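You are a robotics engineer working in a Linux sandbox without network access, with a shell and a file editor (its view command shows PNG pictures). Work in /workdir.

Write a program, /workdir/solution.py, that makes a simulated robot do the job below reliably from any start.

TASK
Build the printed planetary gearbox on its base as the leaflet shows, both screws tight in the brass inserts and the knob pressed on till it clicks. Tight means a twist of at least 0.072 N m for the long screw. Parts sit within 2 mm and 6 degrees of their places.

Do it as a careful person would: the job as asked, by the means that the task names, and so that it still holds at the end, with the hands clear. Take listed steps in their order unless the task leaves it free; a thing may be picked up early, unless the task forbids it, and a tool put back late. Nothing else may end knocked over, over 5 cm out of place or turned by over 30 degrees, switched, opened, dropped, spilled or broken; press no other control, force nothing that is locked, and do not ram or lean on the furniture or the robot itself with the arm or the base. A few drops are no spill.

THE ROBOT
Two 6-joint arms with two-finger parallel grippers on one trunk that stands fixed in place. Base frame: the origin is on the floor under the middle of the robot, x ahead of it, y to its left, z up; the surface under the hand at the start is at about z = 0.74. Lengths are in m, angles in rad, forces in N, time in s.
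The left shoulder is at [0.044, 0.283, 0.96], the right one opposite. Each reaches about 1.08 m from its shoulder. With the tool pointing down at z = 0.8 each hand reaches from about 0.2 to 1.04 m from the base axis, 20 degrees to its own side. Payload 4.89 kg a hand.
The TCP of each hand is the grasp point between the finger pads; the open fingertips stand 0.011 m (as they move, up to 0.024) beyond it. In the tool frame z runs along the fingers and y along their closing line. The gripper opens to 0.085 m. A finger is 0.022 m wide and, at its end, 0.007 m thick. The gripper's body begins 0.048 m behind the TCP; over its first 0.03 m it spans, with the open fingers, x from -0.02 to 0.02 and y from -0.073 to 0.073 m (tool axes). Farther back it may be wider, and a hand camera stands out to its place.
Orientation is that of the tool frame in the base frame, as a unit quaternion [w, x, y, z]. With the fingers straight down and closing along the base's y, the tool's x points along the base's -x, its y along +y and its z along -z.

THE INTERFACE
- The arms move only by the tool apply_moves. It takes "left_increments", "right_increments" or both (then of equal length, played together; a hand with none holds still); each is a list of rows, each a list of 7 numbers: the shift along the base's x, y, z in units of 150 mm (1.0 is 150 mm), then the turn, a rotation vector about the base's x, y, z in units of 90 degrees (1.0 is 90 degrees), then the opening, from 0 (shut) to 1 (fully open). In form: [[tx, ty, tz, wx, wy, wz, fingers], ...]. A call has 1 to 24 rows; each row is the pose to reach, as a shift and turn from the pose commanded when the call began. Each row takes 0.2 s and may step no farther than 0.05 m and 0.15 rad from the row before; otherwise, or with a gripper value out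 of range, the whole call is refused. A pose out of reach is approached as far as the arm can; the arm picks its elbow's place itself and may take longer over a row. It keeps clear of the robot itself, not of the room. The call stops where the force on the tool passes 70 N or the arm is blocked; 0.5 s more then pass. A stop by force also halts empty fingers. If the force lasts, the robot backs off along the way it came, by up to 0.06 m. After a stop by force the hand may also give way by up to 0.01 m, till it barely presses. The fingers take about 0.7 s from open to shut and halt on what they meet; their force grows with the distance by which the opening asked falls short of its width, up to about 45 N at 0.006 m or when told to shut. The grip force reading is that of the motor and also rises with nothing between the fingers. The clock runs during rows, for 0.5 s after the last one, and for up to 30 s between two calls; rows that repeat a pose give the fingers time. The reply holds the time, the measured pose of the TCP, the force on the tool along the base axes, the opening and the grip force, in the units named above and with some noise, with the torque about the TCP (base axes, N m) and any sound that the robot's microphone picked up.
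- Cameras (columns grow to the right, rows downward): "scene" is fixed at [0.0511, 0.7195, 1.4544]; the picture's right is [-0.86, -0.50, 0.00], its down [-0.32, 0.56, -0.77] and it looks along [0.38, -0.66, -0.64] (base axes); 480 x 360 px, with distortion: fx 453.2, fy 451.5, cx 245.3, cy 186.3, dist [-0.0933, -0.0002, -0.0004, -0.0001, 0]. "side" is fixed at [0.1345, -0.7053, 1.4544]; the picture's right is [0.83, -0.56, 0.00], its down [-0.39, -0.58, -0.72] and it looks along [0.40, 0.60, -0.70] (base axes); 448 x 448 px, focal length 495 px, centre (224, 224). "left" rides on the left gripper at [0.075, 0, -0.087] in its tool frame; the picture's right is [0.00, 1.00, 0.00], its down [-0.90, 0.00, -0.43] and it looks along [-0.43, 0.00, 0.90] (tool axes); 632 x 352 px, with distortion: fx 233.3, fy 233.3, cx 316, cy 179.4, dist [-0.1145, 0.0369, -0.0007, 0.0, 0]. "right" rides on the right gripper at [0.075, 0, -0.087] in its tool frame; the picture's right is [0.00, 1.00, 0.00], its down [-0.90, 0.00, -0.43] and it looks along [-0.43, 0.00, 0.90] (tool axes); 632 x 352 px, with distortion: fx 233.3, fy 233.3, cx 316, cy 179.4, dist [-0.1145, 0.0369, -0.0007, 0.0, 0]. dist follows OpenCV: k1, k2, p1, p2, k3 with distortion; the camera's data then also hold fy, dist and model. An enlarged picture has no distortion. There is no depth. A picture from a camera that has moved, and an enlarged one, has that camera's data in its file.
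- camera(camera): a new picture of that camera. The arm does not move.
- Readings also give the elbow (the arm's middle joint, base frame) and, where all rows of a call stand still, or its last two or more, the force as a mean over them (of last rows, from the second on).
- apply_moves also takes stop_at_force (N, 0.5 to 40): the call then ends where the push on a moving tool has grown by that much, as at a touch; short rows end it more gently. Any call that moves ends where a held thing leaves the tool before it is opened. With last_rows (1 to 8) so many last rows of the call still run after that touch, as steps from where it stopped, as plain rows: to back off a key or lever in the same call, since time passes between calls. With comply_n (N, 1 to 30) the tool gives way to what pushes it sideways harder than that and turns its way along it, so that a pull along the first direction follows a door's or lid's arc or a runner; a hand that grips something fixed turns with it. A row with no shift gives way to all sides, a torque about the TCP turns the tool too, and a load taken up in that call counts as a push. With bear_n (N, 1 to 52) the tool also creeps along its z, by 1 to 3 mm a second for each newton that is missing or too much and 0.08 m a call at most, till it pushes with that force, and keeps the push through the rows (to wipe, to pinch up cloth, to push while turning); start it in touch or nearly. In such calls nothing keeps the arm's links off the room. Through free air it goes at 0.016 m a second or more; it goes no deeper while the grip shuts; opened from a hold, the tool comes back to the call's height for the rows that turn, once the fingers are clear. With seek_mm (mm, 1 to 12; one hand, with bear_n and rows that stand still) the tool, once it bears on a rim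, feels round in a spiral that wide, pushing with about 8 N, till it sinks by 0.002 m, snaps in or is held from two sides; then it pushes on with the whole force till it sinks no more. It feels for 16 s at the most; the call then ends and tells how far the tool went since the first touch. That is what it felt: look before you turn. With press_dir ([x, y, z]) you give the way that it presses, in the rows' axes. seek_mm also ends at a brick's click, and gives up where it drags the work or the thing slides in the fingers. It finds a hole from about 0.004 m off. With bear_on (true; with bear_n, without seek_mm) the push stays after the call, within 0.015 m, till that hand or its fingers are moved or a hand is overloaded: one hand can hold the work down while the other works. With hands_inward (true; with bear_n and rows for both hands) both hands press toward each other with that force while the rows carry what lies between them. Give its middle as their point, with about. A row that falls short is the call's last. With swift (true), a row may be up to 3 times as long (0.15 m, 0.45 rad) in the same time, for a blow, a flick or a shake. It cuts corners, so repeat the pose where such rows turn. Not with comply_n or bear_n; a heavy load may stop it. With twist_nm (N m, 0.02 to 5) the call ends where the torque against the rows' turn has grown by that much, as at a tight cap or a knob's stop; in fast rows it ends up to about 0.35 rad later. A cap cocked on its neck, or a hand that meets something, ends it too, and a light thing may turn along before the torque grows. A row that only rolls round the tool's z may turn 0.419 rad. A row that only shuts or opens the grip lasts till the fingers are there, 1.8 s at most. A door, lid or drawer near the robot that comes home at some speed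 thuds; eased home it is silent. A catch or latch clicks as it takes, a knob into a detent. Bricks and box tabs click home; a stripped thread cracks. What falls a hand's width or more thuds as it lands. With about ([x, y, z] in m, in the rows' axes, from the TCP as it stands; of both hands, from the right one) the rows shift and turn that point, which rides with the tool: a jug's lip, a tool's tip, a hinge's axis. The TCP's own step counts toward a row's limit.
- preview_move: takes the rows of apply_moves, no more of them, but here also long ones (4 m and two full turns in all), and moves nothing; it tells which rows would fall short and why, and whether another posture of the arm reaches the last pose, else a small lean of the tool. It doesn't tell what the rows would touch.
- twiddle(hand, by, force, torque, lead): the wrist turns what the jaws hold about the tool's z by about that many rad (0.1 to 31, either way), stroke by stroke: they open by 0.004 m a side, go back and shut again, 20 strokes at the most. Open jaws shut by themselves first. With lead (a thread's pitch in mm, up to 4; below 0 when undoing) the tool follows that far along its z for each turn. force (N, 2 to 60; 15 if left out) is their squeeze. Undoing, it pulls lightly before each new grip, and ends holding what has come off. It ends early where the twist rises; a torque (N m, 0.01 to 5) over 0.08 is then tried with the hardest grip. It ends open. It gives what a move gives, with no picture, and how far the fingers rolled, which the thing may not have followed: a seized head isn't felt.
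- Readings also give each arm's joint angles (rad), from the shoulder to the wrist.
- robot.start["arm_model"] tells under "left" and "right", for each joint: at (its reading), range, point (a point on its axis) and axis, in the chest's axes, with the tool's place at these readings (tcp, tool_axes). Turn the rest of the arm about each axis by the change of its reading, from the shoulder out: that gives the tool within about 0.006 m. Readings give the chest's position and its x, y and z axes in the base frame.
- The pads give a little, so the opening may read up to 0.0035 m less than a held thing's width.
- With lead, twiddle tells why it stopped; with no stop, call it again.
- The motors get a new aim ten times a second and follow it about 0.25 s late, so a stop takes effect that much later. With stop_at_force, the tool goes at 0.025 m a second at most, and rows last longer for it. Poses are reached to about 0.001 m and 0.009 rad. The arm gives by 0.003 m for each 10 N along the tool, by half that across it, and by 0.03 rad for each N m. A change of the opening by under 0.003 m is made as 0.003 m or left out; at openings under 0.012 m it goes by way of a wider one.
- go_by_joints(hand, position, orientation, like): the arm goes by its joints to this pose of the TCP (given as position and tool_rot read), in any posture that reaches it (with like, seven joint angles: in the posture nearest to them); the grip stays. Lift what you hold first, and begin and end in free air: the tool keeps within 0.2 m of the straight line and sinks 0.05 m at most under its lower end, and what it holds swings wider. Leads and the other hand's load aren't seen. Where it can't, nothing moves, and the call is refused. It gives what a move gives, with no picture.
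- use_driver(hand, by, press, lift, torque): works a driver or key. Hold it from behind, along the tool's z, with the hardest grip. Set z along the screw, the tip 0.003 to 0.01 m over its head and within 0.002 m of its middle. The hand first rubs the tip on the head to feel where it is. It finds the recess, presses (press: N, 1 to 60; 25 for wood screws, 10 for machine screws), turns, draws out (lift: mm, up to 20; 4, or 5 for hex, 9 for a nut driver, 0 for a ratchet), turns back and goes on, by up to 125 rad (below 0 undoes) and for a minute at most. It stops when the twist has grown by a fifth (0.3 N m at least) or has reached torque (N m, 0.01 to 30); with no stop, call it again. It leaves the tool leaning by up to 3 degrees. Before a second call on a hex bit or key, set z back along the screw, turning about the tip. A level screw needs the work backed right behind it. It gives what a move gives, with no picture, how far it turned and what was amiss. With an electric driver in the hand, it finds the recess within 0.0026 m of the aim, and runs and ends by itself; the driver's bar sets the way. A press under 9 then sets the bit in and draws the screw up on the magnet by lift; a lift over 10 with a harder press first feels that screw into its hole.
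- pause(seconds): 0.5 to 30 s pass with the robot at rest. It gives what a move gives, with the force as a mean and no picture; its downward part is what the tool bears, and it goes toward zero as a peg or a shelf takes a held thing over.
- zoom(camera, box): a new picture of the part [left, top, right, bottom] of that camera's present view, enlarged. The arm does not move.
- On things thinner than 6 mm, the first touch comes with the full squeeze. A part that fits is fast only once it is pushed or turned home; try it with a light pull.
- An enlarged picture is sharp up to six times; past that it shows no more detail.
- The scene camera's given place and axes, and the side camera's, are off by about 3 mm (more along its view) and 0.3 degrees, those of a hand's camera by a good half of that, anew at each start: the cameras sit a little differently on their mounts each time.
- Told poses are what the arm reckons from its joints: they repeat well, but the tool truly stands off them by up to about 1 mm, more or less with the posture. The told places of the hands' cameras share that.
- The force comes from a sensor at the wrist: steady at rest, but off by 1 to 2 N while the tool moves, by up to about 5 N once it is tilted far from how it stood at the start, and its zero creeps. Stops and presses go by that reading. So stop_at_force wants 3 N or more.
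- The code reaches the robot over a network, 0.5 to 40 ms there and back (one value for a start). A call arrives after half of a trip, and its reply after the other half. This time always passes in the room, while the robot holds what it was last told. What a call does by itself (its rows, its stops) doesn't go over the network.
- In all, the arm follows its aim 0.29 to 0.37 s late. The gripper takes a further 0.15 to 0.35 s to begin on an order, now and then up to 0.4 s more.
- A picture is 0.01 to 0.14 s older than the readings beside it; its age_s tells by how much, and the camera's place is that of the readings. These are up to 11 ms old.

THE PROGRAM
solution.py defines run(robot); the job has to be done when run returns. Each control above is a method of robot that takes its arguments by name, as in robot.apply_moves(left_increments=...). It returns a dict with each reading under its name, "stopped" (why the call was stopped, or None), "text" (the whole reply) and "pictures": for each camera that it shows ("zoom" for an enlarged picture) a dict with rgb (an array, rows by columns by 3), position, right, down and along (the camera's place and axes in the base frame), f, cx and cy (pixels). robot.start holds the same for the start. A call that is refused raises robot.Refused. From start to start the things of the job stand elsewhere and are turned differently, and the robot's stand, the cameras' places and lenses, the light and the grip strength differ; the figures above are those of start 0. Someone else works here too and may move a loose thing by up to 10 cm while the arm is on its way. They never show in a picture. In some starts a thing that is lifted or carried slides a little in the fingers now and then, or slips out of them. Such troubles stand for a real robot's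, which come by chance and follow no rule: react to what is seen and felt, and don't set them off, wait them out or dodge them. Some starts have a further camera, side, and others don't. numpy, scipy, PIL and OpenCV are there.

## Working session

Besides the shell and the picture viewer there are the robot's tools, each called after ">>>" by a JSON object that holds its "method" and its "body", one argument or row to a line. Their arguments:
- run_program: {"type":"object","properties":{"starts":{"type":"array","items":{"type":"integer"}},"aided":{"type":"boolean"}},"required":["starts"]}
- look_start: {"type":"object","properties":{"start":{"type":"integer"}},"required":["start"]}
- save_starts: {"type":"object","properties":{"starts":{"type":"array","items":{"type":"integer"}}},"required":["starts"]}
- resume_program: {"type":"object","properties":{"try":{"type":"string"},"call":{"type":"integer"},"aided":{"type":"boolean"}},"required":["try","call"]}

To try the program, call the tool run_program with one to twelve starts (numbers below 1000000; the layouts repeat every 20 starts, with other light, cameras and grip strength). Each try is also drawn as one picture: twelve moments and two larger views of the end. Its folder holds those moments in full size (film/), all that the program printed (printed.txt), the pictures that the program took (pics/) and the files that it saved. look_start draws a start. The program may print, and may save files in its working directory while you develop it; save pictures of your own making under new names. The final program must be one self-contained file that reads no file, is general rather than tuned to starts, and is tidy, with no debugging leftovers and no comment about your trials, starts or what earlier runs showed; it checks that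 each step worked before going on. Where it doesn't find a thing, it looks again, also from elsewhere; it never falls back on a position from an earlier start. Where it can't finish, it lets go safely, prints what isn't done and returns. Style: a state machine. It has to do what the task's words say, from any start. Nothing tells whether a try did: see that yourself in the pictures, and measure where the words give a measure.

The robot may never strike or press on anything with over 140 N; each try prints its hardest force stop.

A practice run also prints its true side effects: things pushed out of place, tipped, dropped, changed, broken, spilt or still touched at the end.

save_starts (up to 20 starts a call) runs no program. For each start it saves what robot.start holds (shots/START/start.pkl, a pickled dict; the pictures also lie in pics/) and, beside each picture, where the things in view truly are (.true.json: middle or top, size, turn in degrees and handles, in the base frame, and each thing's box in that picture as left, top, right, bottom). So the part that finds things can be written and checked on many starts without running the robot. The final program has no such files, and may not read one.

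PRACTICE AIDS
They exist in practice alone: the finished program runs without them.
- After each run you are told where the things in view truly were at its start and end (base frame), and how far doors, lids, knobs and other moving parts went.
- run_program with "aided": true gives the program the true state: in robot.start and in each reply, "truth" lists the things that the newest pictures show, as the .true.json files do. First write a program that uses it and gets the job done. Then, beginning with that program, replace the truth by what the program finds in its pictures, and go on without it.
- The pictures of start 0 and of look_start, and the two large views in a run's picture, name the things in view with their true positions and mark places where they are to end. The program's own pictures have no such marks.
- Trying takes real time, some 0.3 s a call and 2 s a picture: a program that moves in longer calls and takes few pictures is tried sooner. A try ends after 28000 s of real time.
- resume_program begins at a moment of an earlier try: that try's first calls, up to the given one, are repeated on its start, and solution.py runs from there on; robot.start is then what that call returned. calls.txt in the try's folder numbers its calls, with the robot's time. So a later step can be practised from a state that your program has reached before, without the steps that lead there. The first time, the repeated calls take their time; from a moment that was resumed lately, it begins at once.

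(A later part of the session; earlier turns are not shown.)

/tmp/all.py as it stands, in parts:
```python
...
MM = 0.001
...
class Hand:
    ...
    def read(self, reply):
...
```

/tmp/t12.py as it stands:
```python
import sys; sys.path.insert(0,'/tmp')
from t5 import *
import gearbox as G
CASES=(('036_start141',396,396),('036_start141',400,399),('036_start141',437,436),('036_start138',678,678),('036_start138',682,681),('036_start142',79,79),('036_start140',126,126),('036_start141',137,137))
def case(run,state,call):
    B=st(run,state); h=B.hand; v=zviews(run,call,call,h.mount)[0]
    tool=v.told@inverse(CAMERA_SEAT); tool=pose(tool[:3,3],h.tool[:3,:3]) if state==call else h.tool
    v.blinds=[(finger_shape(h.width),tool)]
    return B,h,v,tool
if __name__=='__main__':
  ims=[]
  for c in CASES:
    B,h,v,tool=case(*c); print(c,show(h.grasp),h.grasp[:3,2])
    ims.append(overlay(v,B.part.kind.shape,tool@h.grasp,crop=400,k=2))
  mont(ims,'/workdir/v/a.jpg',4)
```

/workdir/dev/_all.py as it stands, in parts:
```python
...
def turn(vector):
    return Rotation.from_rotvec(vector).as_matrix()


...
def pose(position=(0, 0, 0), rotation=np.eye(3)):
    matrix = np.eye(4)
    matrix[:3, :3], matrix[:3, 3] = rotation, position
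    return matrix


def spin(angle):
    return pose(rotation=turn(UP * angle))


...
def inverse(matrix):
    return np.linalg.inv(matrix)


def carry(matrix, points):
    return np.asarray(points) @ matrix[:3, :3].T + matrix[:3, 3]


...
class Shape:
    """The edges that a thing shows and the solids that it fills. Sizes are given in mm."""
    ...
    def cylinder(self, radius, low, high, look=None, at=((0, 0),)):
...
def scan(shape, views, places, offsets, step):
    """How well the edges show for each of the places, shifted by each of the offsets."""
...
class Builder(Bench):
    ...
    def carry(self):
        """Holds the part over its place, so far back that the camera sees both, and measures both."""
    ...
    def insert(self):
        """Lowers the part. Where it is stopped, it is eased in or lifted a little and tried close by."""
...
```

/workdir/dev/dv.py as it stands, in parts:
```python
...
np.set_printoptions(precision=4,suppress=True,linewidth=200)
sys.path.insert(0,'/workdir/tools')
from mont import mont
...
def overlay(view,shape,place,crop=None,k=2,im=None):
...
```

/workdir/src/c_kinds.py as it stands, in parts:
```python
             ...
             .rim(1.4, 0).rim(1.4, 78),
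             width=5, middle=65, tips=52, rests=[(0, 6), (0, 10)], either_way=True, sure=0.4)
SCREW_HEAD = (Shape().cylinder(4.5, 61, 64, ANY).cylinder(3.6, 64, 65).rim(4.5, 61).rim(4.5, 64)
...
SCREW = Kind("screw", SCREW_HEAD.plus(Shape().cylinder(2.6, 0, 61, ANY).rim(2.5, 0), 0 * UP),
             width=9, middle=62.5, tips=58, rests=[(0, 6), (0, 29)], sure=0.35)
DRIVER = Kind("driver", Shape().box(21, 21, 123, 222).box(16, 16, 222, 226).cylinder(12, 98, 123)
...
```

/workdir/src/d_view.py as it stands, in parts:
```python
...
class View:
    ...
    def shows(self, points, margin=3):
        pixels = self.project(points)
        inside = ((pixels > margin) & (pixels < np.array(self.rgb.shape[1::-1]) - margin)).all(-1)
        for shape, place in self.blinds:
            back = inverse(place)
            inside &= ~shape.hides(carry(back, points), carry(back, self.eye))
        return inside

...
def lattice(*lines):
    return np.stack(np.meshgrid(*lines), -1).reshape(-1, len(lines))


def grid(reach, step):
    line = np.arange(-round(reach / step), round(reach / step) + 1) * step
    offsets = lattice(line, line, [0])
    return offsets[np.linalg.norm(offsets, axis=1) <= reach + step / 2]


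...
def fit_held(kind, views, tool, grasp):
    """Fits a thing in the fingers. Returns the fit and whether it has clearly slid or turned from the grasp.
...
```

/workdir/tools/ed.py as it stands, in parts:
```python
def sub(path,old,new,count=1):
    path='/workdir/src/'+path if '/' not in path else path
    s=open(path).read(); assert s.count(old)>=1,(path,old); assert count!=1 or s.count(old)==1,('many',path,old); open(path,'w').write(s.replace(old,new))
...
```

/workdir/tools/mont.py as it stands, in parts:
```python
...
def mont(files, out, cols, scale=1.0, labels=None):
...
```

```bash
cd /workdir && cat src/d_view.py
```

```text
# ---------------------------------------------------------------- measuring in pictures

WOBBLE = 0.15 * MM
CHANCE = 0.25   # the share of edges that agree with a picture by chance
HUES = np.array([[0.22, 3, 0], [0.22, -3, -1.5], [0.22, 0, 1.5]])   # weighs hue above brightness, which shadows change


def sample(image, pixels):
    """The image at these places, NaN outside it."""
    flat = pixels.reshape(-1, 2).astype(np.float32)
    padded = np.vstack([flat, np.zeros((-len(flat) % 512, 2), np.float32)]).reshape(-1, 512, 2)
    values = cv2.remap(image, padded, None, cv2.INTER_LINEAR, borderValue=(np.nan,) * 4)
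    return values.reshape(-1, *image.shape[2:])[:len(flat)].reshape(pixels.shape[:-1] + image.shape[2:])


def contrast(inside, outside, look, level):
    difference = (inside - outside) / (level[..., None] + 15)
    plain = np.sqrt((difference ** 2).mean(-1))
    return np.nan_to_num(np.where(look.any(-1), (difference * look).sum(-1), plain))


def camera_pose(picture):
    axes = np.column_stack([picture["right"], picture["down"], picture["along"]])
    return pose(picture["position"], Rotation.from_matrix(axes).as_matrix())


class View:
    """An enlarged picture with the place of its camera and the blinds: shapes that block the sight."""

    def __init__(self, picture, mount, blinds=()):
        self.told = camera_pose(picture)
        self.told_focal = picture["f"]
        self.centre = np.array([picture["cx"], picture["cy"]]) - 0.5
        self.rgb = np.asarray(picture["rgb"])
        self.blinds = list(blinds)
        self.softened = {}
        self.correct(mount)

    def correct(self, mount):
        """Applies the camera's true seat on the hand: shift, turn and change of focal length."""
        self.camera = self.told @ pose(mount[:3], turn(mount[3:6]))
        self.eye = self.camera[:3, 3]
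        self.focal = self.told_focal * (1 + mount[6])

    def image(self, blur=0.8):
        blur = max(round(blur * 2) / 2, 0.8)
        if blur not in self.softened:
            self.softened = {blur: cv2.GaussianBlur(self.rgb.astype(np.float32), (0, 0), blur)}
        return self.softened[blur]

    def edginess(self):
        tones = np.log(self.image() + 12)
        slopes = [cv2.Sobel(tones, -1, *order, scale=0.25) for order in ((1, 0), (0, 1))]
        return np.hypot(*slopes).max(-1)

    def project(self, points):
        local = (points - self.eye) @ self.camera[:3, :3]
        return local[..., :2] / np.maximum(local[..., 2:], 0.01) * self.focal + self.centre

    def scale(self, point):
        """Pixels to the metre at a point."""
        return self.focal / max((point - self.eye) @ self.camera[:3, 2], 0.01)

    def shows(self, points, margin=3):
        pixels = self.project(points)
        inside = ((pixels > margin) & (pixels < np.array(self.rgb.shape[1::-1]) - margin)).all(-1)
        for shape, place in self.blinds:
            back = inverse(place)
            inside &= ~shape.hides(carry(back, points), carry(back, self.eye))
        return inside

    def edges(self, shape, place):
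        """The shape's edges in sight: own points, outward directions in the picture, looks."""
        rows = shape.edges(carry(inverse(place), self.eye))
        rows = rows[self.shows(carry(place, rows[:, :3]))]
        pixels, along, out = (self.project(carry(place, rows[:, :3] + 1e-4 * step))
                              for step in (0, rows[:, 3:6], rows[:, 6:9]))
        normals = unit(along - pixels)[:, ::-1] * (1, -1)
        normals *= np.sign(((out - pixels) * normals).sum(1) + 1e-12)[:, None]
        return rows[:, :3], normals, rows[:, 9:]

    def match(self, shape, place, reach, wobble=0):
        """Looks for each edge within reach (pixels): own points, normals, pixels, weights."""
        points, normals, looks = self.edges(shape, place)
        if len(points) == 0:
            return points, normals, normals, np.zeros(0)
        pixels = self.project(carry(place, points)) + wobble
        steps = np.arange(-np.ceil(reach) - 1.5, np.ceil(reach) + 1.6, 0.5)
        profile = sample(self.image(), pixels[:, None] + normals[:, None] * steps[:, None])
        level = np.nan_to_num(profile).mean((1, 2))[:, None]
        strength = contrast(profile[:, :-4], profile[:, 4:], looks[:, None], level)
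        before, peak, after, steps = strength[:, :-2], strength[:, 1:-1], strength[:, 2:], steps[3:-3]
        merit = np.sqrt(np.maximum(peak, 0)) * ((peak >= before) & (peak > after))
        merit *= np.exp(-(steps / reach) ** 2 / 2)
        best = np.arange(len(points)), merit.argmax(1)
        before, peak, after = before[best], peak[best], after[best]
        offset = steps[best[1]] + (before - after) / np.minimum(4 * (before - 2 * peak + after), -1e-6)
        weights = np.clip((peak - 0.025) / 0.05, 0, 1) * (merit[best] > 0)
        return points, normals, pixels + normals * np.clip(offset, -reach, reach)[:, None], weights


def scan(shape, views, places, offsets, step):
    """How well the edges show for each of the places, shifted by each of the offsets."""
    scores = np.full((len(views), len(places), len(offsets)), np.nan)
    for i, view in enumerate(views):
        gap = max(0.7 * step * view.scale(places[0][:3, 3]), 1.0)
        image = view.image(0.6 * gap)
        for j, place in enumerate(places):
            points, normals, looks = view.edges(shape, place)
            if len(points) < 12:
                continue
            pixels = view.project(carry(place, points) + offsets[:, None])
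            inside, outside = sample(image, pixels - gap * normals), sample(image, pixels + gap * normals)
            strength = contrast(inside, outside, looks, (inside + outside).mean(-1) / 2)
            scores[i, j] = np.tanh(strength / 0.2).mean(1)
    return np.nansum(scores, 0) / np.maximum(np.isfinite(scores).sum(0), 1)


def lattice(*lines):
    return np.stack(np.meshgrid(*lines), -1).reshape(-1, len(lines))


def grid(reach, step):
    line = np.arange(-round(reach / step), round(reach / step) + 1) * step
    offsets = lattice(line, line, [0])
    return offsets[np.linalg.norm(offsets, axis=1) <= reach + step / 2]


def best_of(shape, views, places, offsets, step, count=1):
    """The best shift for each of the best places."""
    scores = scan(shape, views, places, offsets, step)
    return [pose(offsets[scores[j].argmax()]) @ places[j] for j in np.argsort(-scores.max(1))[:count]]


class Fit(NamedTuple):
    """A pose, with the share and the number of edges by which the pictures bear it out."""
    place: np.ndarray
    share: float = 0.0
    count: int = 0

    @property
    def evidence(self):
        return (self.share - CHANCE) * self.count

    def beats(self, other, margin=0.06):
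        return self.evidence > other.evidence + margin * other.count


def best_fit(fits):
    return max(fits, key=lambda found: found.evidence)


def fit(shape, views, place, doubt, reach=1.5 * MM, pivot=(0, 0, 0), axes=np.eye(3)):
    """Moves the shape onto its edges.

    doubt says how far (three shifts of the pivot, three turns, in the axes) it may lie from the given pose.
    Each picture may be shifted a little too, as the camera's place is not told exactly.
    """
    prior, scales = place, np.array([view.scale(place[:3, 3]) for view in views])
    stiffness = np.diag(1 / np.r_[np.maximum(doubt, 1e-6), np.repeat(WOBBLE * scales, 2)] ** 2)
    stiffness[:6, :6] = np.kron(np.eye(2), axes) @ stiffness[:6, :6] @ np.kron(np.eye(2), axes.T)
    wobbles = np.zeros((len(views), 2))
    for fraction in (1, 0.6, 0.35, 0.2, 0.1, 0):
        reaches = np.maximum(fraction * reach * scales, 1.8)
        matches = [view.match(shape, place, r, wobble) for view, r, wobble in zip(views, reaches, wobbles)]
        for _ in range(3):
            centre, agree = carry(place, pivot), []
            away = np.r_[centre - carry(prior, pivot), turn_vector(place @ inverse(prior)), wobbles.ravel()]
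            normal, pull = stiffness.copy(), stiffness @ away
            for i, (view, (points, normals, pixels, weights)) in enumerate(zip(views, matches)):
                world = carry(place, points)
                seen = view.project(world)
                errors = ((seen + wobbles[i] - pixels) * normals).sum(1)
                slopes = ((view.project(world + np.eye(3)[:, None] * 1e-5) - seen) * normals).sum(2).T / 1e-5
                slopes = np.hstack([slopes, np.cross(world - centre, slopes), np.kron(np.eye(len(views))[i], normals)])
                agree.append(weights * (np.abs(errors) < np.clip(0.15 * MM * scales[i], 0.6, 1.5)))
                weights = weights / (1 + (errors / (0.3 * reaches[i])) ** 2) ** 2
                normal += slopes.T @ (slopes * weights[:, None])
                pull += slopes.T @ (errors * weights)
            change = -np.linalg.solve(normal, pull)
            place = pose(centre + change[:3], turn(change[3:6])) @ pose(-centre) @ place
            wobbles += change[6:].reshape(-1, 2)
    agree = np.concatenate(agree)
    count = max(len(agree), 20)
    return Fit(place, agree.sum() / count, count)


def doubts(level=0.0, height=0.0, tilt=0.0, yaw=0.0):
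    return np.array([level * MM, level * MM, height * MM, tilt, tilt, yaw])


def locate(kind, views, place, doubt, reach=6 * MM, shape=None):
    """Fits a thing at a pose, or at the place within reach of it that clearly suits the pictures better."""
    shape = shape or kind.shape
    span = min(kind.period / 2, 2 * doubt[5])
    places = [place @ spin(angle) for angle in np.linspace(-span, span, 1 + 2 * round(span / 0.08))]
    step = max(reach / 8, 0.6 * MM)
    there, *others = (fit(shape, views, start, doubt, 1.5 * step, kind.middle)
                      for start in [place, *best_of(shape, views, places, grid(reach, step), step, 2)])
    return best_fit(others) if best_fit(others).beats(there, 0.03) else there


def fit_held(kind, views, tool, grasp):
    """Fits a thing in the fingers. Returns the fit and whether it has clearly slid or turned from the grasp.

    One camera cannot tell how far away a thin thing is, so such a thing is taken to slide only downward.
    """
    axes, held, is_thin = tool[:3, :3], tool @ grasp, kind.width < 10 * MM
    grip, yaw = tool @ pose(carry(grasp, kind.middle)), 0.015 if kind is DRIVER else 0.05 * (kind.period > 0)

    def refit(start, across, along, turning):
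        doubt = np.array([across * MM, 0.5 * MM, along * MM, max(turning / 2, 0.012), turning, yaw])
        return fit(kind.shape, views, start, doubt, MM + kind.height / 70, kind.middle, axes)

    def loosely(starts):
        return best_fit(refit(start, 0.4 if is_thin else 1.5, 2, 0.04) for start in starts)

    firm = refit(held, 0.4, 0.4, 0.015 if kind.stands else 0.004)
    slides = np.outer(np.arange(-12, 17) * MM, unit(UP @ axes * (-1, 0, -1)) @ axes.T)
    nudged = [pose(slides[i]) @ held for i in (10, 14)]
    moved = loosely([held, *nudged, *best_of(kind.shape, views, [held], slides, MM)])
    if max(firm.share, moved.share) < 1.2 * kind.sure:
        angles = np.arange(-25, 26) * min(MM / kind.size, 0.025)
        rolls = np.linspace(-0.03, 0.03, 5) if kind is DRIVER else [0]
        places = [grip @ pose(rotation=turn(vector)) @ inverse(grip) @ held for vector in lattice(rolls, angles, [0])]
        if not is_thin:
            slides = np.array([(x, 0, z) for x in range(-7, 8) for z in range(-8, 15)]) * MM @ axes.T
        turned = loosely(best_of(kind.shape, views, places, slides, MM, 4))
        moved = turned if turned.beats(moved, 0.1) else moved
    return (moved, True) if moved.beats(firm, 0.1) else (firm, False)


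def rest_poses(kind, tilt, ground, point, pivot):
    """The poses in which a thing may lie, tilted so (degrees) on a ground (mm), with its pivot over a point."""
    step = np.clip(6 * MM / kind.size, 0.06, 0.35)
    headings = np.arange(0, 2 * np.pi, step) if tilt % 180 else [0]
    spins = np.arange(0, kind.period - 1e-6, 0.5 if tilt % 180 else min(step, 0.15)) if kind.period else [0]
    if tilt == 90 and kind.period == np.pi / 2:
        spins = [0]
    places = [shift(*point[:2]) @ spin(heading) @ lean(np.radians(tilt)) @ spin(angle) @ pose(-pivot)
              for heading in headings for angle in spins]
    return [shift(z=TABLE + ground * MM - carry(place, kind.hull)[:, 2].min()) @ place for place in places]


def rummage(kind, views, point, grounds):
    """Finds a thing that lies near a point in whatever way, on one of the grounds (mm over the table)."""
    centre, fits, doubt = UP * kind.height / 2, [], doubts(5, 3, 0.2, 0.2)
    for tilt, ground in {*kind.rests, *itertools.product((0, *kind.falls), grounds)}:
        places = rest_poses(kind, tilt, ground, point, centre)
        places = best_of(kind.shape, views, places, grid(kind.near, kind.near / 7), kind.near / 7, 24)
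        fits += [fit(kind.shape, views, start, doubt, 3 * MM, centre)
                 for start in best_of(kind.shape, views, places, grid(4 * MM, MM), MM, 2)]
    found = fit(kind.shape, views, best_fit(fits).place, doubt, 1.5 * MM, centre)
    if kind.either_way:
        return found
    turned_over = found.place @ pose(kind.middle) @ lean(np.pi) @ pose(-kind.middle)
    other = locate(kind, views, turned_over, doubts(5, 3, 0.2, 0.6), 3 * MM)
    return other if other.beats(found) else found


def stripiness(kind, views, rods, are_alike=False):
    """How clearly lying rods (rows of centre, heading, tilt) show as grey stripes that end where they do.

    If the rods lie much alike, the stretches that are hidden on the middle one do not count.
    """
    half = kind.height / 2 / MM
    probes = [(along, 0, 0, 1, 1) for along in np.linspace(1.5 - half, half - 1.5, 20)]
    probes += [(side * (half + beyond), 0, 0, 1, -1) for side in (-1, 1) for beyond in (1.5, 4, 7)]
    probes += [(half - 2, side * 3.6, 1, 0, 1.5) for side in (-1, 1) if kind is SCREW]
    probes, (heading, tilt) = np.array(probes), rods[:, 3:].T
    axes = np.array([[np.cos(heading) * np.sin(tilt), np.sin(heading) * np.sin(tilt), np.cos(tilt)],
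                     [-np.sin(heading), np.cos(heading), 0 * tilt]]).transpose(2, 0, 1)
    points = np.array([rods[:, None, :3] + (probes[:, :2] + aside * probes[:, 2:4]) * MM @ axes
                       for aside in (0, -0.8, 0.8, -4, 4)])
    scores = full = 0
    for view in views:
        weights = probes[:, 4] * (view.shows(points[0, len(rods) // 2]) if are_alike else 1)
        colours = sample(view.image(0.55 * MM * view.scale(rods[0, :3])), view.project(points))
        tones, middle = np.log(colours + 10) @ HUES, colours[0]
        ridge = np.sqrt(np.maximum(((tones[:3] - tones[3]) * (tones[:3] - tones[4])).sum(-1).min(0), 0))
        tinge = np.maximum(middle @ (-0.5, 1, -0.5) / 0.11, middle @ (1, 0, -1) / 0.55) / (middle.mean(-1) + 15)
        marks = np.nan_to_num(np.tanh(ridge / 0.15) * np.clip(2 - 2 * tinge, 0, 1))
        scores, full = scores + marks @ weights, full + np.maximum(weights, 0).sum()
    return scores / max(full, 13 * len(views))


def trace(kind, views, relief, point, heading):
    """Fits a rod that lies about so. Its shiny sides mirror the ground, so it has no sharp edges to go by."""
    steps = lattice(*[np.linspace(-1, 1, 7)] * 3) * (7 * MM, 3 * MM, 0.07)
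    for size in (1, 0.5, 0.2):
        rods = relief.lay(kind, point + size * steps * (1, 1, 0) @ turn(UP * heading).T, heading + size * steps[:, 2])
        scores = stripiness(kind, views, rods, True)
        *point, heading, tilt = rods[scores.argmax()]
    return Fit(pose(point) @ spin(heading) @ lean(tilt) @ shift(z=-kind.height / 2), scores.max() - CHANCE, 100)


def find_rod(kind, views, relief, point):
    """Finds a rod that lies near a point."""
    offsets, starts = lattice(np.arange(-49, 50, 7), np.arange(-50, 50, 1.8), [0]) * MM, []
    for heading in np.arange(0, np.pi, 0.05):
        centres = point + offsets @ turn(UP * heading).T
        scores = stripiness(kind, views[:1], np.hstack([centres, np.tile((heading, np.pi / 2), (len(centres), 1))]))
        starts.append((scores.max(), centres[scores.argmax()], heading))
    starts = sorted(starts, key=lambda start: -start[0])[:10]
    return best_fit(trace(kind, views, relief, centre, heading + turned)
                    for _, centre, heading in starts for turned in (0, np.pi)[:2 - kind.either_way])


def find_stuck(kind, views, mouth, depth):
    """Finds a rod that stands in a hole, at its bottom or higher. One that has caught in the mouth leans."""
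    sunk = [pose(mouth - UP * way) for way in np.arange(depth, 8 * MM, -2 * MM)]
    caught = [pose(mouth, turn(vector)) @ shift(z=-6 * MM) for vector in grid(0.3, 0.03)]
    starts = [sunk[0], *best_of(kind.shape, views, sunk, grid(3 * MM, MM), MM, 2),
              *best_of(kind.shape, views, caught, np.outer(np.arange(-6, 6, 2), UP * MM), MM, 4)]
    return max((fit(kind.shape, views, start, doubts(1.5, 1.5, 0.03), 2 * MM, kind.middle) for start in starts),
               key=lambda found: found.share)


def to_tooth(kind, views, place):
    """A gear's pose, turned so that its x axis runs through a tooth."""
    angle = np.radians(np.arange(0, 360, 0.5))
    ridges = []
    for view, (radius, drop) in itertools.product(views, ((6.5, 0), (7, 0.05), (7.5, 0.2), (8, 0.5))):
        circle = np.column_stack([radius * np.cos(angle), radius * np.sin(angle), 0 * angle + kind.teeth - drop])
        points = carry(place, circle * MM)
        light = np.log(sample(view.image(), view.project(points))[:, :2].mean(1) + 8)
        light[~view.shows(points)] = np.nan
        ridge = np.tanh((light - np.maximum(np.roll(light, 9), np.roll(light, -9))) / 0.2)
        ridges.append(np.maximum(np.nan_to_num(ridge), 0).reshape(12, 60))
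    ridge = np.vstack(ridges).mean(0)
    phase = np.angle((np.maximum(ridge - ridge.mean(), 0) * np.exp(12j * angle[:60])).sum()) / 12
    return place @ spin(phase)


def calibrate(views, shape, place):
    """Finds the camera's true seat on the hand from views of the gearbox. Returns it with the gearbox's pose."""
    spread = np.r_[np.repeat([1.5, 2, 3, 10, 50], [3, 3, 1, 2, 1]) * MM, np.full(3 * len(views), WOBBLE)]

    def unpack(values):
        for view in views:
            view.correct(values[:7])
        return shift(*values[7:9]) @ place @ spin(values[9])

    def errors(values):
        base, rows = unpack(values), [0.5 * values / spread]
        for view, wobble, (points, normals, pixels, weights) in zip(views, values[10:].reshape(-1, 3), matches):
            rows.append(((view.project(carry(base, points) + wobble) - pixels) * normals).sum(1) * weights)
        return np.concatenate(rows)

    values = np.zeros(len(spread))
    for _ in range(2):
        base = unpack(values)
        matches = [view.match(shape, locate(BASE, [view], base, doubts(5, 5, 0.01, 0.03), shape=shape).place, 1.8)
                   for view in views]
        values = least_squares(errors, values, loss="soft_l1", f_scale=0.5, x_scale=1e-3).x
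    return values[:7], unpack(values)
```

```bash
cd /workdir && cat /tmp/t13.py; echo ------; cat /tmp/t11.py; echo -----; cat dev/drops2.py; cat tools/snap.sh; nproc
```

```text
import sys; sys.path.insert(0,'/tmp')
from t12 import *
ROD_END=Shape().cylinder(2.5,0.5,14,ANY).rim(2.3,0.3)
def swung(kind,views,tool,held):
    grip=pose(carry(held,kind.middle),tool[:3,:3]); vectors=lattice([0],np.arange(-20,21)*0.007,np.arange(-8,9)*0.007)
    places=[grip@pose(rotation=turn(v))@inverse(grip)@held for v in vectors]
    s=scan(ROD_END,views,places,np.zeros((1,3)),0.4*MM)[:,0]
    return places,vectors,s
ims=[]
for c in CASES:
    B,h,v,tool=case(*c); v.blinds=[]; t=time.time()
    places,vec,s=swung(B.part.kind,[v],tool,tool@h.grasp); k=(s-4*(vec**2).sum(1)).argmax(); print(c,vec[k]*65,'%.2f'%s[k],'was %.2f'%s[len(s)//2],'%.1fs'%(time.time()-t))
    ims.append(overlay(v,ROD_END,places[k],crop=300,k=2)); ims.append(cv2.resize(cv2.applyColorMap((np.clip(s.reshape(17,41).T,0,1)*255).astype(np.uint8),2),(300,300),interpolation=0))
mont(ims,'/workdir/v/a.jpg',4)
------
import sys; sys.path.insert(0,'/tmp')
from t5 import *
ims=[]
for run,call in (('036_start137',193),('036_start137',254),('036_start141',462),('036_start138',723),('036_start138',199),('036_start140',89),('036_start142',68),('035_start130',65)):
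    B=st(run,call); hand=getattr(B,handof(run,call)); views=zviews(run,call-5,call,hand.mount); kind=B.part.kind
    for v in views: v.blinds=B.blinds()
    for mouth,depth in B.holes(B.part):
        if not all(v.shows(mouth[None]+UP*0.01)[0] for v in views): continue
        t=time.time(); f=find_stuck(kind,views,mouth,depth); print(run,call,mouth,depth,show(f.place),'%.2f'%f.share,f.count,'%.1fs'%(time.time()-t))
        if f.share>0.22: ims+=[overlay(v,kind.shape,f.place,crop=260,k=2) for v in views]
mont(ims,'/workdir/v/a.jpg',6)
-----
"""practice of the recovery on a short list of steps: parts are let fall on purpose on their way"""
import sys,os; sys.path.insert(0,'/workdir/dev')
import wrap as W
from dv import G,np
def main(robot,plan,**kw):
    N=int(os.getcwd().split('start')[-1]); keep,drops=plan[N]
    steps=[G.STEPS[i] for i in keep]; drops={keep.index(i):f for i,f in drops.items()}
    full=list(G.STEPS); survey=G.Builder.survey; carry=G.Builder.carry
    def new_survey(B):
        G.STEPS[:]=full; out=survey(B); G.STEPS[:]=steps; return out
    def new_carry(B):
        if B.index in drops:
            f=drops.pop(B.index); h=B.hand
            goal=G.shift(*(B.seat_of(B.step)-h.held)[:2,3]*f)@h.aim
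            B.hover(h,goal); print('DROP at',W.show(h.held))
            keep,load=h.opening,h.load; h.load=None; h.set_fingers(h.width+0.008); h.load=load; h.set_fingers(keep)
        return carry(B)
    G.Builder.survey=new_survey; G.Builder.carry=new_carry
    W.main(robot,**kw)
#!/bin/bash
# snap.sh NAME [main-args]: freeze src and point solution.py (dev wrapper) at it
rm -rf /workdir/dev/snap/$1; mkdir -p /workdir/dev/snap/$1; cp /workdir/src/*.py /workdir/dev/snap/$1/
cat /workdir/src/*.py > /workdir/dev/snap/$1.txt
cat > /workdir/solution.py <<EOT
import sys, os; sys.path.insert(0,'/workdir/dev'); os.environ['SRC']='/workdir/dev/snap/$1'
import wrap
def run(robot): ${2:-wrap.main(robot)}
EOT
2
```

```bash
cd /workdir && cat /tmp/t12.py; cat > /tmp/t14.py <<'E'
import sys; sys.path.insert(0,'/tmp')
from t12 import *
ROD_END=Shape().cylinder(2.5,0.5,14,ANY).rim(2.3,0.3)
ims=[]
for c in CASES:
    B,h,v,tool=case(*c); kind=B.part.kind; held=tool@h.grasp; axes=tool[:3,:3]
    out=[]
    for yaw in (0,0.03):
        f=fit(kind.shape,[v],held,np.array([0.4*MM,0.5*MM,0.4*MM,0.012,0.004,yaw]),MM+kind.height/70,kind.middle,axes)
        out.append((np.round((inverse(tool)@f.place-h.grasp)[:3,3]*1e3,1),round(f.share,2)))
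    bl=v.blinds; v.blinds=[]
    grip=pose(carry(held,kind.middle),axes); angs=np.arange(-10,11)*0.006
    places=[grip@spin(a)@inverse(grip)@held for a in angs]
    s=scan(Shape().cylinder(2.5,0.5,25,ANY),[v],places,np.zeros((1,3)),0.4*MM)[:,0]; k=(s-4*angs**2).argmax()
    print(c,'lean %.2f'%np.arccos(-h.grasp[2,2]),out,'scan',np.round((inverse(tool)@places[k]-h.grasp)[:3,3]*1e3,1),'%.2f/%.2f'%(s[k],s[10]))
    ims.append(overlay(v,ROD_END,f.place,crop=300,k=2)); ims.append(overlay(v,ROD_END,places[k],crop=300,k=2))
mont(ims,'/workdir/v/a.jpg',4)
E
python3 /tmp/t14.py 2>&1 | tail -20
```

```text
import sys; sys.path.insert(0,'/tmp')
from t5 import *
import gearbox as G
CASES=(('036_start141',396,396),('036_start141',400,399),('036_start141',437,436),('036_start138',678,678),('036_start138',682,681),('036_start142',79,79),('036_start140',126,126),('036_start141',137,137))
def case(run,state,call):
    B=st(run,state); h=B.hand; v=zviews(run,call,call,h.mount)[0]
    tool=v.told@inverse(CAMERA_SEAT); tool=pose(tool[:3,3],h.tool[:3,:3]) if state==call else h.tool
    v.blinds=[(finger_shape(h.width),tool)]
    return B,h,v,tool
if __name__=='__main__':
  ims=[]
  for c in CASES:
    B,h,v,tool=case(*c); print(c,show(h.grasp),h.grasp[:3,2])
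    ims.append(overlay(v,B.part.kind.shape,tool@h.grasp,crop=400,k=2))
  mont(ims,'/workdir/v/a.jpg',4)
('036_start141', 396, 396) lean 1.59 [(array([ 0., -0., -0.]), np.float64(0.42)), (array([-0. , -0.3,  0.1]), np.float64(0.44))] scan [ 0.1 -3.7  0. ] 0.54/0.22
('036_start141', 400, 399) lean 1.59 [(array([-0.,  0., -0.]), np.float64(0.4)), (array([ 0. ,  0.2, -0.1]), np.float64(0.42))] scan [ 0.  -0.7 -0. ] 0.57/0.38
('036_start141', 437, 436) lean 1.59 [(array([ 0., -0.,  0.]), np.float64(0.44)), (array([ 0. , -0.1,  0. ]), np.float64(0.44))] scan [ 0.  -1.1  0. ] 0.58/0.42
('036_start138', 678, 678) lean 1.60 [(array([0., 0., 0.]), np.float64(0.4)), (array([ 0.1, -0.6, -0.3]), np.float64(0.61))] scan [ 0.  -0.7  0. ] 0.94/0.67
('036_start138', 682, 681) lean 1.60 [(array([-0.1, -0.2, -0.1]), np.float64(0.29)), (array([ 0.1, -0.5,  0.1]), np.float64(0.5))] scan [ 0.  -0.7  0. ] 0.63/0.46
('036_start142', 79, 79) lean 1.63 [(array([-0.1, -0. ,  0.1]), np.float64(0.7)), (array([-0.1, -0. ,  0.1]), np.float64(0.74))] scan [ 0.1 -3.9  0. ] 0.58/0.15
('036_start140', 126, 126) lean 1.14 [(array([ 0., -0.,  0.]), np.float64(0.61)), (array([ 0., -0.,  0.]), np.float64(0.57))] scan [ 0.  -1.4  0. ] 0.73/0.22
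('036_start141', 137, 137) lean 0.76 [(array([ 0.,  0., -0.]), np.float64(0.66)), (array([ 0.,  0., -0.]), np.float64(0.66))] scan [-0. -0.  0.] 0.63/0.63
```

View /workdir/v/a.jpg

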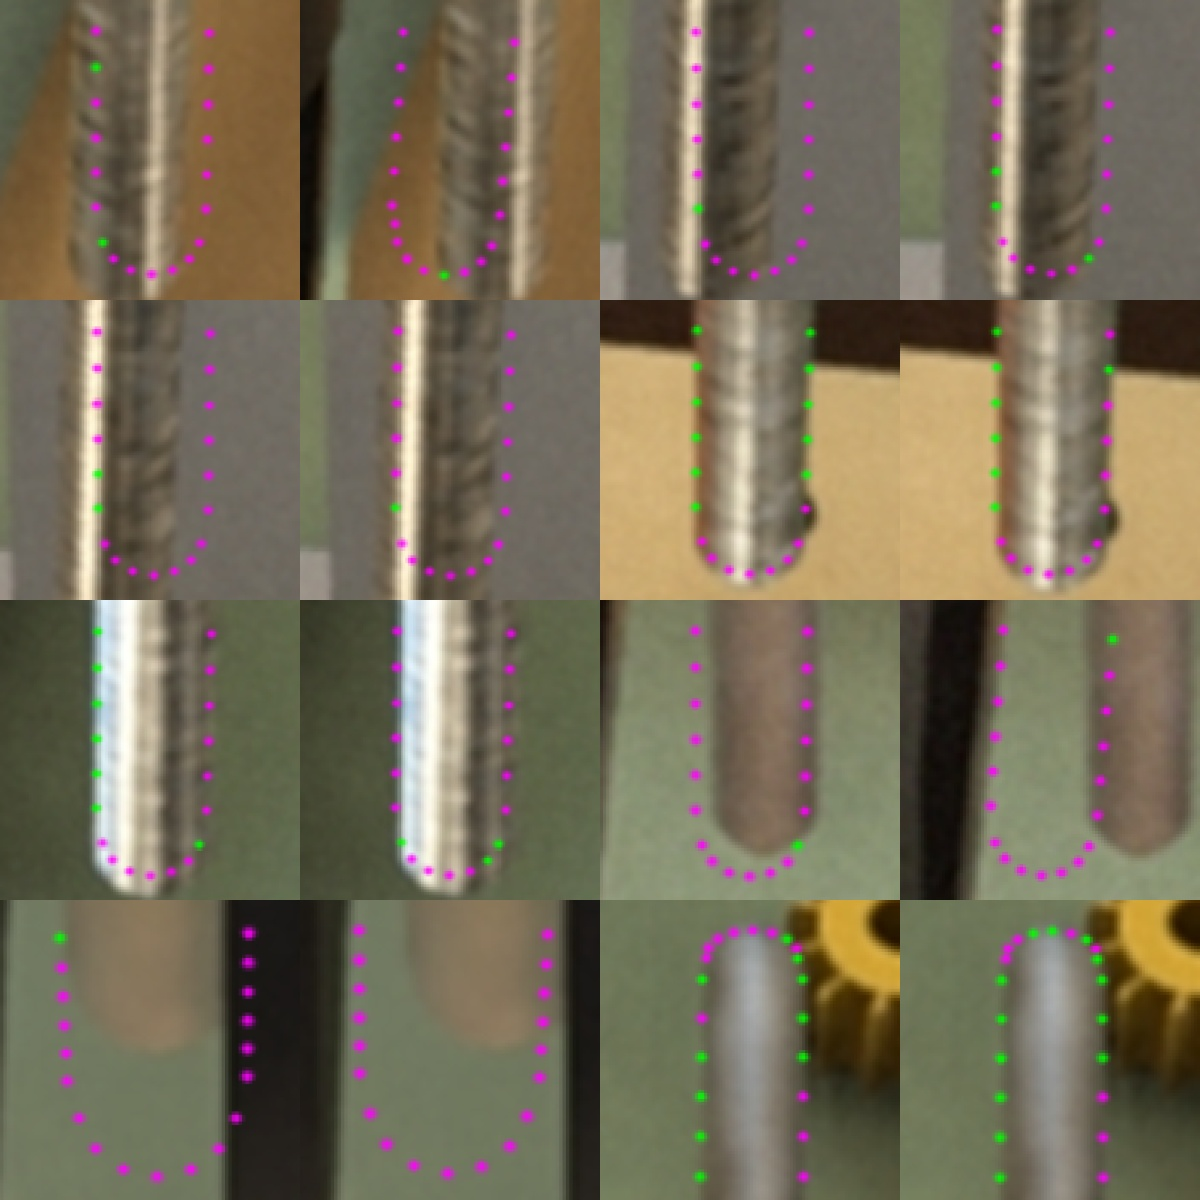

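```bash
cd /workdir && python3 /tmp/t13.py 2>&1 | tail -9
```

```text
('036_start141', 396, 396) [ 0.    -1.365  2.275] 0.53 was 0.28 0.3s
('036_start141', 400, 399) [0.   6.37 0.91] 0.67 was 0.33 0.3s
('036_start141', 437, 436) [0.    2.73  1.365] 0.64 was 0.40 0.3s
('036_start138', 678, 678) [ 0.    -0.91   0.455] 0.84 was 0.60 0.3s
('036_start138', 682, 681) [ 0.    -0.455  0.91 ] 0.73 was 0.36 0.3s
('036_start142', 79, 79) [ 0.     1.365 -0.91 ] 0.65 was 0.15 0.3s
('036_start140', 126, 126) [0.    3.64  0.455] 0.57 was 0.23 0.3s
('036_start141', 137, 137) [ 0.    -0.91   2.275] 0.60 was 0.54 0.3s
```

View /workdir/v/a.jpg

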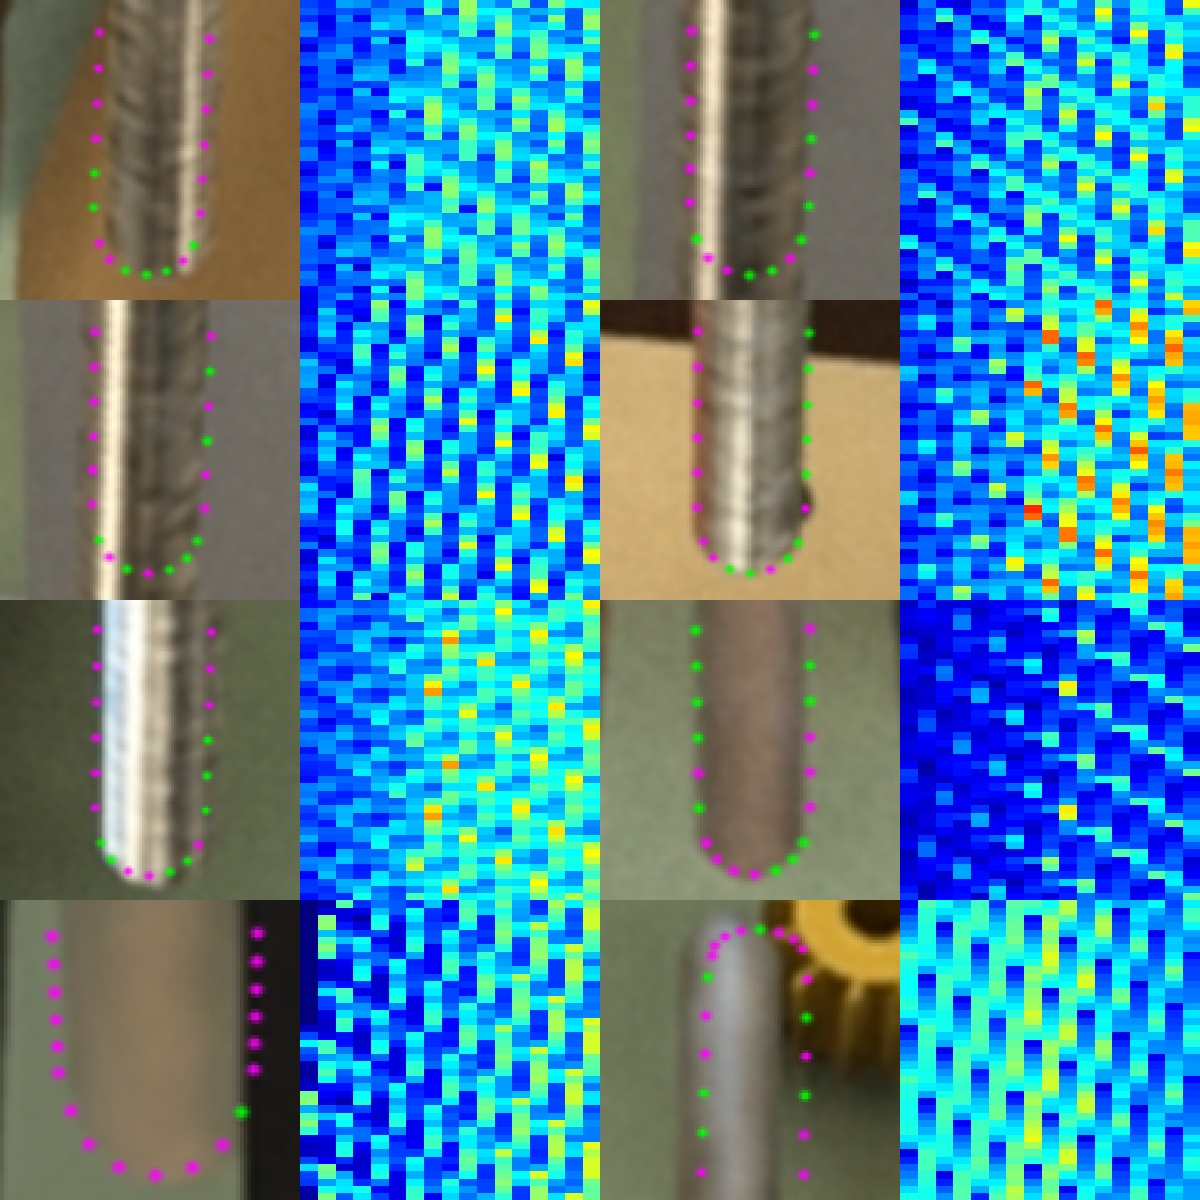

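```bash
cd /workdir && cat > /tmp/e1.py <<'E'
import sys; sys.path.insert(0,'/workdir/tools')
from ed import *
sub('src/c_kinds.py',"width=5, middle=65, tips=52, rests=[(0, 6), (0, 10)], either_way=True, sure=0.4)","width=5, middle=65, tips=52, either_way=True, sure=0.4)")
sub('src/c_kinds.py',"width=9, middle=62.5, tips=58, rests=[(0, 6), (0, 29)], sure=0.35)","width=9, middle=62.5, tips=58, sure=0.35)\nROD_END = Shape().cylinder(2.5, 0.5, 14, ANY).rim(2.3, 0.3)")
sub('src/d_view.py',"def rest_poses(",'''def swing_aside(kind, views, tool, held):
    """A rod that is gripped crosswise swings between the pads. Turns its pose sideways to where its free end shows."""
    grip = pose(carry(held, kind.middle), tool[:3, :3])
    vectors = lattice([0], np.arange(-20, 21), np.arange(-8, 9)) * 0.007
    places = [grip @ pose(rotation=turn(vector)) @ inverse(grip) @ held for vector in vectors]
    scores = scan(ROD_END, views, places, np.zeros((1, 3)), 0.4 * MM)[:, 0] - 4 * (vectors ** 2).sum(1)
    return grip @ spin(vectors[scores.argmax(), 2]) @ inverse(grip) @ held


def rest_poses(''')
sub('src/d_view.py',"for vector in grid(0.3, 0.03)]","for vector in grid(0.45, 0.03)]")
E
cat tools/ed.py; python3 /tmp/e1.py; grep -n "rests" src/*.py
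cat > /tmp/t15.py <<'E'
import sys; sys.path.insert(0,'/tmp')
from t12 import *
for c in CASES[:6]:
    B,h,v,tool=case(*c); kind=B.part.kind; held=tool@h.grasp
    a=G.swing_aside(kind,[v],tool,held); v.blinds=[]; b=G.swing_aside(kind,[v],tool,held)
    print(c,*(np.round((inverse(tool)@p-h.grasp)[:3,3]*1e3,1) for p in (a,b)))
E
python3 /tmp/t15.py; python3 /tmp/t11.py
```

```text
def sub(path,old,new,count=1):
    path='/workdir/src/'+path if '/' not in path else path
    s=open(path).read(); assert s.count(old)>=1,(path,old); assert count!=1 or s.count(old)==1,('many',path,old); open(path,'w').write(s.replace(old,new))
def between(path,a,b,new):
    """replace from the start of a up to (not including) b; b None = end"""
    path='/workdir/src/'+path if '/' not in path else path
    s=open(path).read(); assert s.count(a)==1,(path,a,s.count(a)); i=s.index(a); j=s.index(b,i+1) if b else len(s); open(path,'w').write(s[:i]+new+s[j:])
src/c_kinds.py:18:    rests: tilt (degrees) and height of the ground under it, for the ways in which it is laid out
src/c_kinds.py:25:                 rests=((0, 0),), falls=(), either_way=False, sure=0.5, teeth=0.0):
src/c_kinds.py:28:        self.rests, self.falls, self.either_way, self.sure, self.teeth = rests, falls, either_way, sure, teeth
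src/c_kinds.py:56:               width=22, middle=5, tips=2.5, rests=[(0, 13), (0, 0), (0, 6)], falls=(18, 35, 65, 90),
src/c_kinds.py:59:                      width=40, middle=20, tips=15.5, rests=[(0, 0), (45, 0)], falls=(25, 90, 133, 180), sure=0.4)
src/c_kinds.py:61:                      width=40, middle=17, tips=14.5, rests=[(0, 0), (49, 0)], falls=(25, 90, 133, 180), sure=0.4)
src/c_kinds.py:65:              width=17, middle=7, tips=3, rests=[(0, 0), (0, 6)], falls=(15, 30, 50, 70, 90),
src/c_kinds.py:76:             width=58, middle=4, tips=0.8, rests=[(0, 10), (0, 0)], falls=(12, 28, 90, 180), sure=0.4)
src/d_view.py:257:    for tilt, ground in {*kind.rests, *itertools.product((0, *kind.falls), grounds)}:
src/e_survey.py:134:        drop = min((TABLE + ground * MM - lowest for _, ground in kind.rests), key=abs)
src/e_survey.py:143:            for tilt, ground in kind.rests:
('036_start141', 396, 396) [ 0.  -1.3  0. ] [ 0.  -2.2 -0. ]
('036_start141', 400, 399) [ 0.  -1.3 -0. ] [ 0.  -0.9 -0. ]
('036_start141', 437, 436) [ 0.  -1.3  0. ] [ 0.  -1.3  0. ]
('036_start138', 678, 678) [ 0.  -0.4  0. ] [ 0.  -0.4  0. ]
('036_start138', 682, 681) [ 0.  -0.9  0. ] [ 0.  -0.9  0. ]
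('036_start142', 79, 79) [-0.  0.  0.] [0.  0.9 0. ]
036_start137 193 [ 0.4348 -0.1461  0.776 ] 0.030000000000000006 [ 435.94 -144.16  769.86] yaw    0.0 tilt 24.9 0.12 301 3.1s
036_start137 193 [ 0.436  -0.1811  0.776 ] 0.030000000000000006 [ 435.39 -179.91  768.81] yaw   -0.1 tilt 15.5 0.36 278 3.1s
036_start137 193 [ 0.4371 -0.2161  0.776 ] 0.030000000000000006 [ 437.10 -218.31  770.42] yaw    0.1 tilt 20.5 0.54 306 3.1s
036_start137 254 [ 0.4348 -0.1461  0.776 ] 0.030000000000000006 [ 437.78 -146.86  767.08] yaw    0.0 tilt 25.6 0.09 278 3.1s
036_start137 254 [ 0.436  -0.1811  0.776 ] 0.030000000000000006 [ 436.17 -179.83  764.44] yaw    0.1 tilt  7.3 0.21 128 3.0s
036_start137 254 [ 0.3889 -0.0359  0.826 ] 0.056999990257205396 [ 386.96  -35.64  768.28] yaw    0.0 tilt  0.2 0.16 243 3.1s
036_start137 254 [ 0.4417 -0.0714  0.826 ] 0.056999990257205396 [ 439.47  -70.62  816.37] yaw   -0.1 tilt 21.0 0.13 260 3.2s
036_start141 462 [ 0.4127 -0.0464  0.826 ] 0.05699999626567134 [ 411.41  -43.95  768.72] yaw    0.0 tilt  0.5 0.24 240 3.6s
036_start138 723 [ 0.5122 -0.0485  0.826 ] 0.056999991144178114 [ 512.59  -46.42  768.48] yaw    0.0 tilt  0.1 0.13 238 3.7s
036_start138 199 [ 0.4361 -0.17    0.776 ] 0.030000000000000006 [ 436.37 -168.14  767.58] yaw    0.0 tilt 15.8 0.10 295 3.3s
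036_start138 199 [ 0.4448 -0.2039  0.776 ] 0.030000000000000006 [ 447.91 -204.54  766.60] yaw   -0.0 tilt 26.7 0.11 220 3.2s
036_start138 199 [ 0.4536 -0.2378  0.776 ] 0.030000000000000006 [ 454.13 -235.43  769.01] yaw    0.1 tilt 24.0 0.13 225 3.2s
036_start140 89 [ 0.3212 -0.1698  0.776 ] 0.030000000000000006 [ 321.74 -167.71  772.03] yaw    0.1 tilt 24.9 0.13 135 1.9s
036_start140 89 [ 0.3268 -0.2044  0.776 ] 0.030000000000000006 [ 327.56 -202.47  764.13] yaw   -0.1 tilt 15.7 0.14 132 2.1s
036_start142 68 [ 0.3868 -0.17    0.776 ] 0.030000000000000006 [ 386.35 -170.25  764.58] yaw    0.0 tilt  8.4 0.19 132 1.6s
035_start130 65 [ 0.3574 -0.1656  0.776 ] 0.030000000000000006 [ 357.54 -167.06  746.29] yaw    0.0 tilt  0.2 0.73 120 1.7s
```

```bash
cd /workdir && cat > /tmp/e2.py <<'E'
import sys; sys.path.insert(0,'/workdir/tools')
from ed import *
sub('d_view.py',"""    axes, held, is_thin = tool[:3, :3], tool @ grasp, kind.width < 10 * MM
""","""    axes, is_thin = tool[:3, :3], kind.width < 10 * MM
    held = swing_aside(kind, views, tool, tool @ grasp) if is_thin and abs(grasp[2, 2]) < 0.3 else tool @ grasp
""")
s=open('/workdir/src/d_view.py').read()
i=s.index('def swing_aside'); j=s.index('def rest_poses'); block=s[i:j]; s=s[:i]+s[j:]
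s=s.replace('def fit_held(',block+'def fit_held(')
open('/workdir/src/d_view.py','w').write(s)
E
python3 /tmp/e2.py; cat src/*.py > /tmp/all.py; awk 'length>120{print FILENAME": "FNR}' src/*.py; python3 -m pyflakes /tmp/all.py 2>&1 | head; (time python3 dev/fake.py 022_start43 fresh) 2>&1 | tail -8; cat dev/fake.py | head -60
```

```text
python3.13: No module named pyflakes
END index 20 calls 503 real 57 cpu 58 mem 281 

real	0m58.011s
user	0m57.785s
sys	0m0.760s
"""kinematic stand-in for the robot: real survey pictures, every later fit returns its prior"""
import sys,os,glob,pickle,time; sys.path.insert(0,'/workdir/dev')
run=sys.argv[1]; os.makedirs('/tmp/fake/'+run,exist_ok=True)
import dv; from dv import G,np,pic,show
import wrap as W
from scipy.spatial.transform import Rotation
os.chdir('/tmp/fake/'+run)
N=int(run.split('start')[-1])
class Refused(Exception): pass
class Fake:
    Refused=Refused
    def __init__(s):
        s.start=pickle.load(open('/workdir/shots/%d/start.pkl'%(N%20),'rb')); s.T={}; s.w={}; s.t=0; s.k=0
        s.pics=sorted(glob.glob('/workdir/runs/%s/pics/*_zoom.png'%run))[:8]; s.seat={}
        for h in ('left','right'):
            w,x,y,z=s.start[h+'_tool_rot']; s.T[h]=G.pose(s.start[h+'_position'],Rotation.from_quat([x,y,z,w]).as_matrix()); s.w[h]=0.085
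            s.seat[h]=G.CAMERA_SEAT
    def reply(s):
        r={'t':s.t,'stopped':None,'text':''}
        for h,T in s.T.items():
            x,y,z,w=Rotation.from_matrix(T[:3,:3]).as_quat(); r.update({h+'_tool_rot':[w,x,y,z],h+'_position':T[:3,3].copy(),h+'_width':s.w[h],h+'_force':[0,0,0],h+'_torque':[0,0,0]})
        return r
    def apply_moves(s,left_increments=None,right_increments=None,**o):
        h='left' if left_increments else 'right'; rows=np.array(left_increments or right_increments); assert 1<=len(rows)<=24
        prev=np.zeros(3),np.eye(3)
        for r in rows:
            cur=r[:3]*0.15,G.turn(r[3:6]*np.pi/2)
            if np.linalg.norm(cur[0]-prev[0])>0.05 or np.linalg.norm(G.turn_vector(cur[1]@prev[1].T))>0.15 or not 0<=r[6]<=1: raise Refused('row too long')
            prev=cur
        T=s.T[h]; s.T[h]=G.pose(T[:3,3]+cur[0],cur[1]@T[:3,:3]); s.t+=0.2*len(rows)+0.5; s.w[h]=rows[-1,6]*0.085
        B=s.B
        if B.steadying and h=='left' and o.get('stop_at_force')==5: s.T[h][2,3]+=0.005
        if B.part is not None and B.hand.name==h and s.w[h]<B.part.kind.width and (B.hand.load or np.linalg.norm(B.part.middle-s.T[h][:3,3])<0.04): s.w[h]=B.part.kind.width-0.001
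        if h=='right' and B.steadying and o.get('bear_n')==13: return dict(s.reply(),heard='click')
        return s.reply()
    def use_driver(s,**k): return dict(s.reply(),stopped='the twist has grown')
    def pause(s,**k): return s.reply()
    def zoom(s,camera,box):
        r=s.reply(); s.k+=1
        if s.k<=8: p=pic(s.pics[s.k-1])
        else:
            C=s.T[camera]@s.seat[camera]; z=632/(box[2]-box[0]); f=233.3*z
            p=dict(position=C[:3,3],right=C[:3,0],down=C[:3,1],along=C[:3,2],f=f,cx=(316-box[0])*z,cy=(179-box[1])*z,rgb=np.zeros((352,632,3),np.uint8))
            if s.k==9: stub()
        r['pictures']={'zoom':p}; return r
def stub():
    real=G.fit
    G.fit=lambda shape,views,place,*a,**k:real(shape,views,place,*a,**k) if views[0].rgb.any() else G.Fit(place,0.9,100); G.locate=lambda kind,views,place,*a,**k:G.Fit(place,0.9,100)
    G.fit_held=lambda kind,views,tool,grasp:(G.Fit(tool@grasp,0.9,100),False)
    G.to_tooth=lambda k,v,p:p; G.calibrate=lambda v,sh,p:(np.zeros(7),p)
    G.rummage=lambda kind,v,pt,g:G.Fit(G.shift(*pt[:2],0.74),0.9,100)
F=Fake()
YAW={0:100,1:100,2:107,3:100,4:65,5:66,6:90,7:90,8:90,9:90,10:76,11:94,12:94,13:56,14:90,15:77,16:92,17:115,18:85,19:89}
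def find_driver(self,survey):
    spot=survey.spots(G.DRIVER,1)[0][0]; p=G.shift(*spot[:2],0.74)@G.spin(np.radians(YAW[N%20])); self.fixtures[G.BLOCK]=G.Thing(G.BLOCK,p); return p
G.Bench.find_driver=find_driver
old=[f for f in sorted(glob.glob('state*.pkl')) if f!='state0000.pkl'][:1] if len(sys.argv)<3 else []
for f in glob.glob('state*.pkl'):
    if f not in old: os.remove(f)
def hook(B,state):
```

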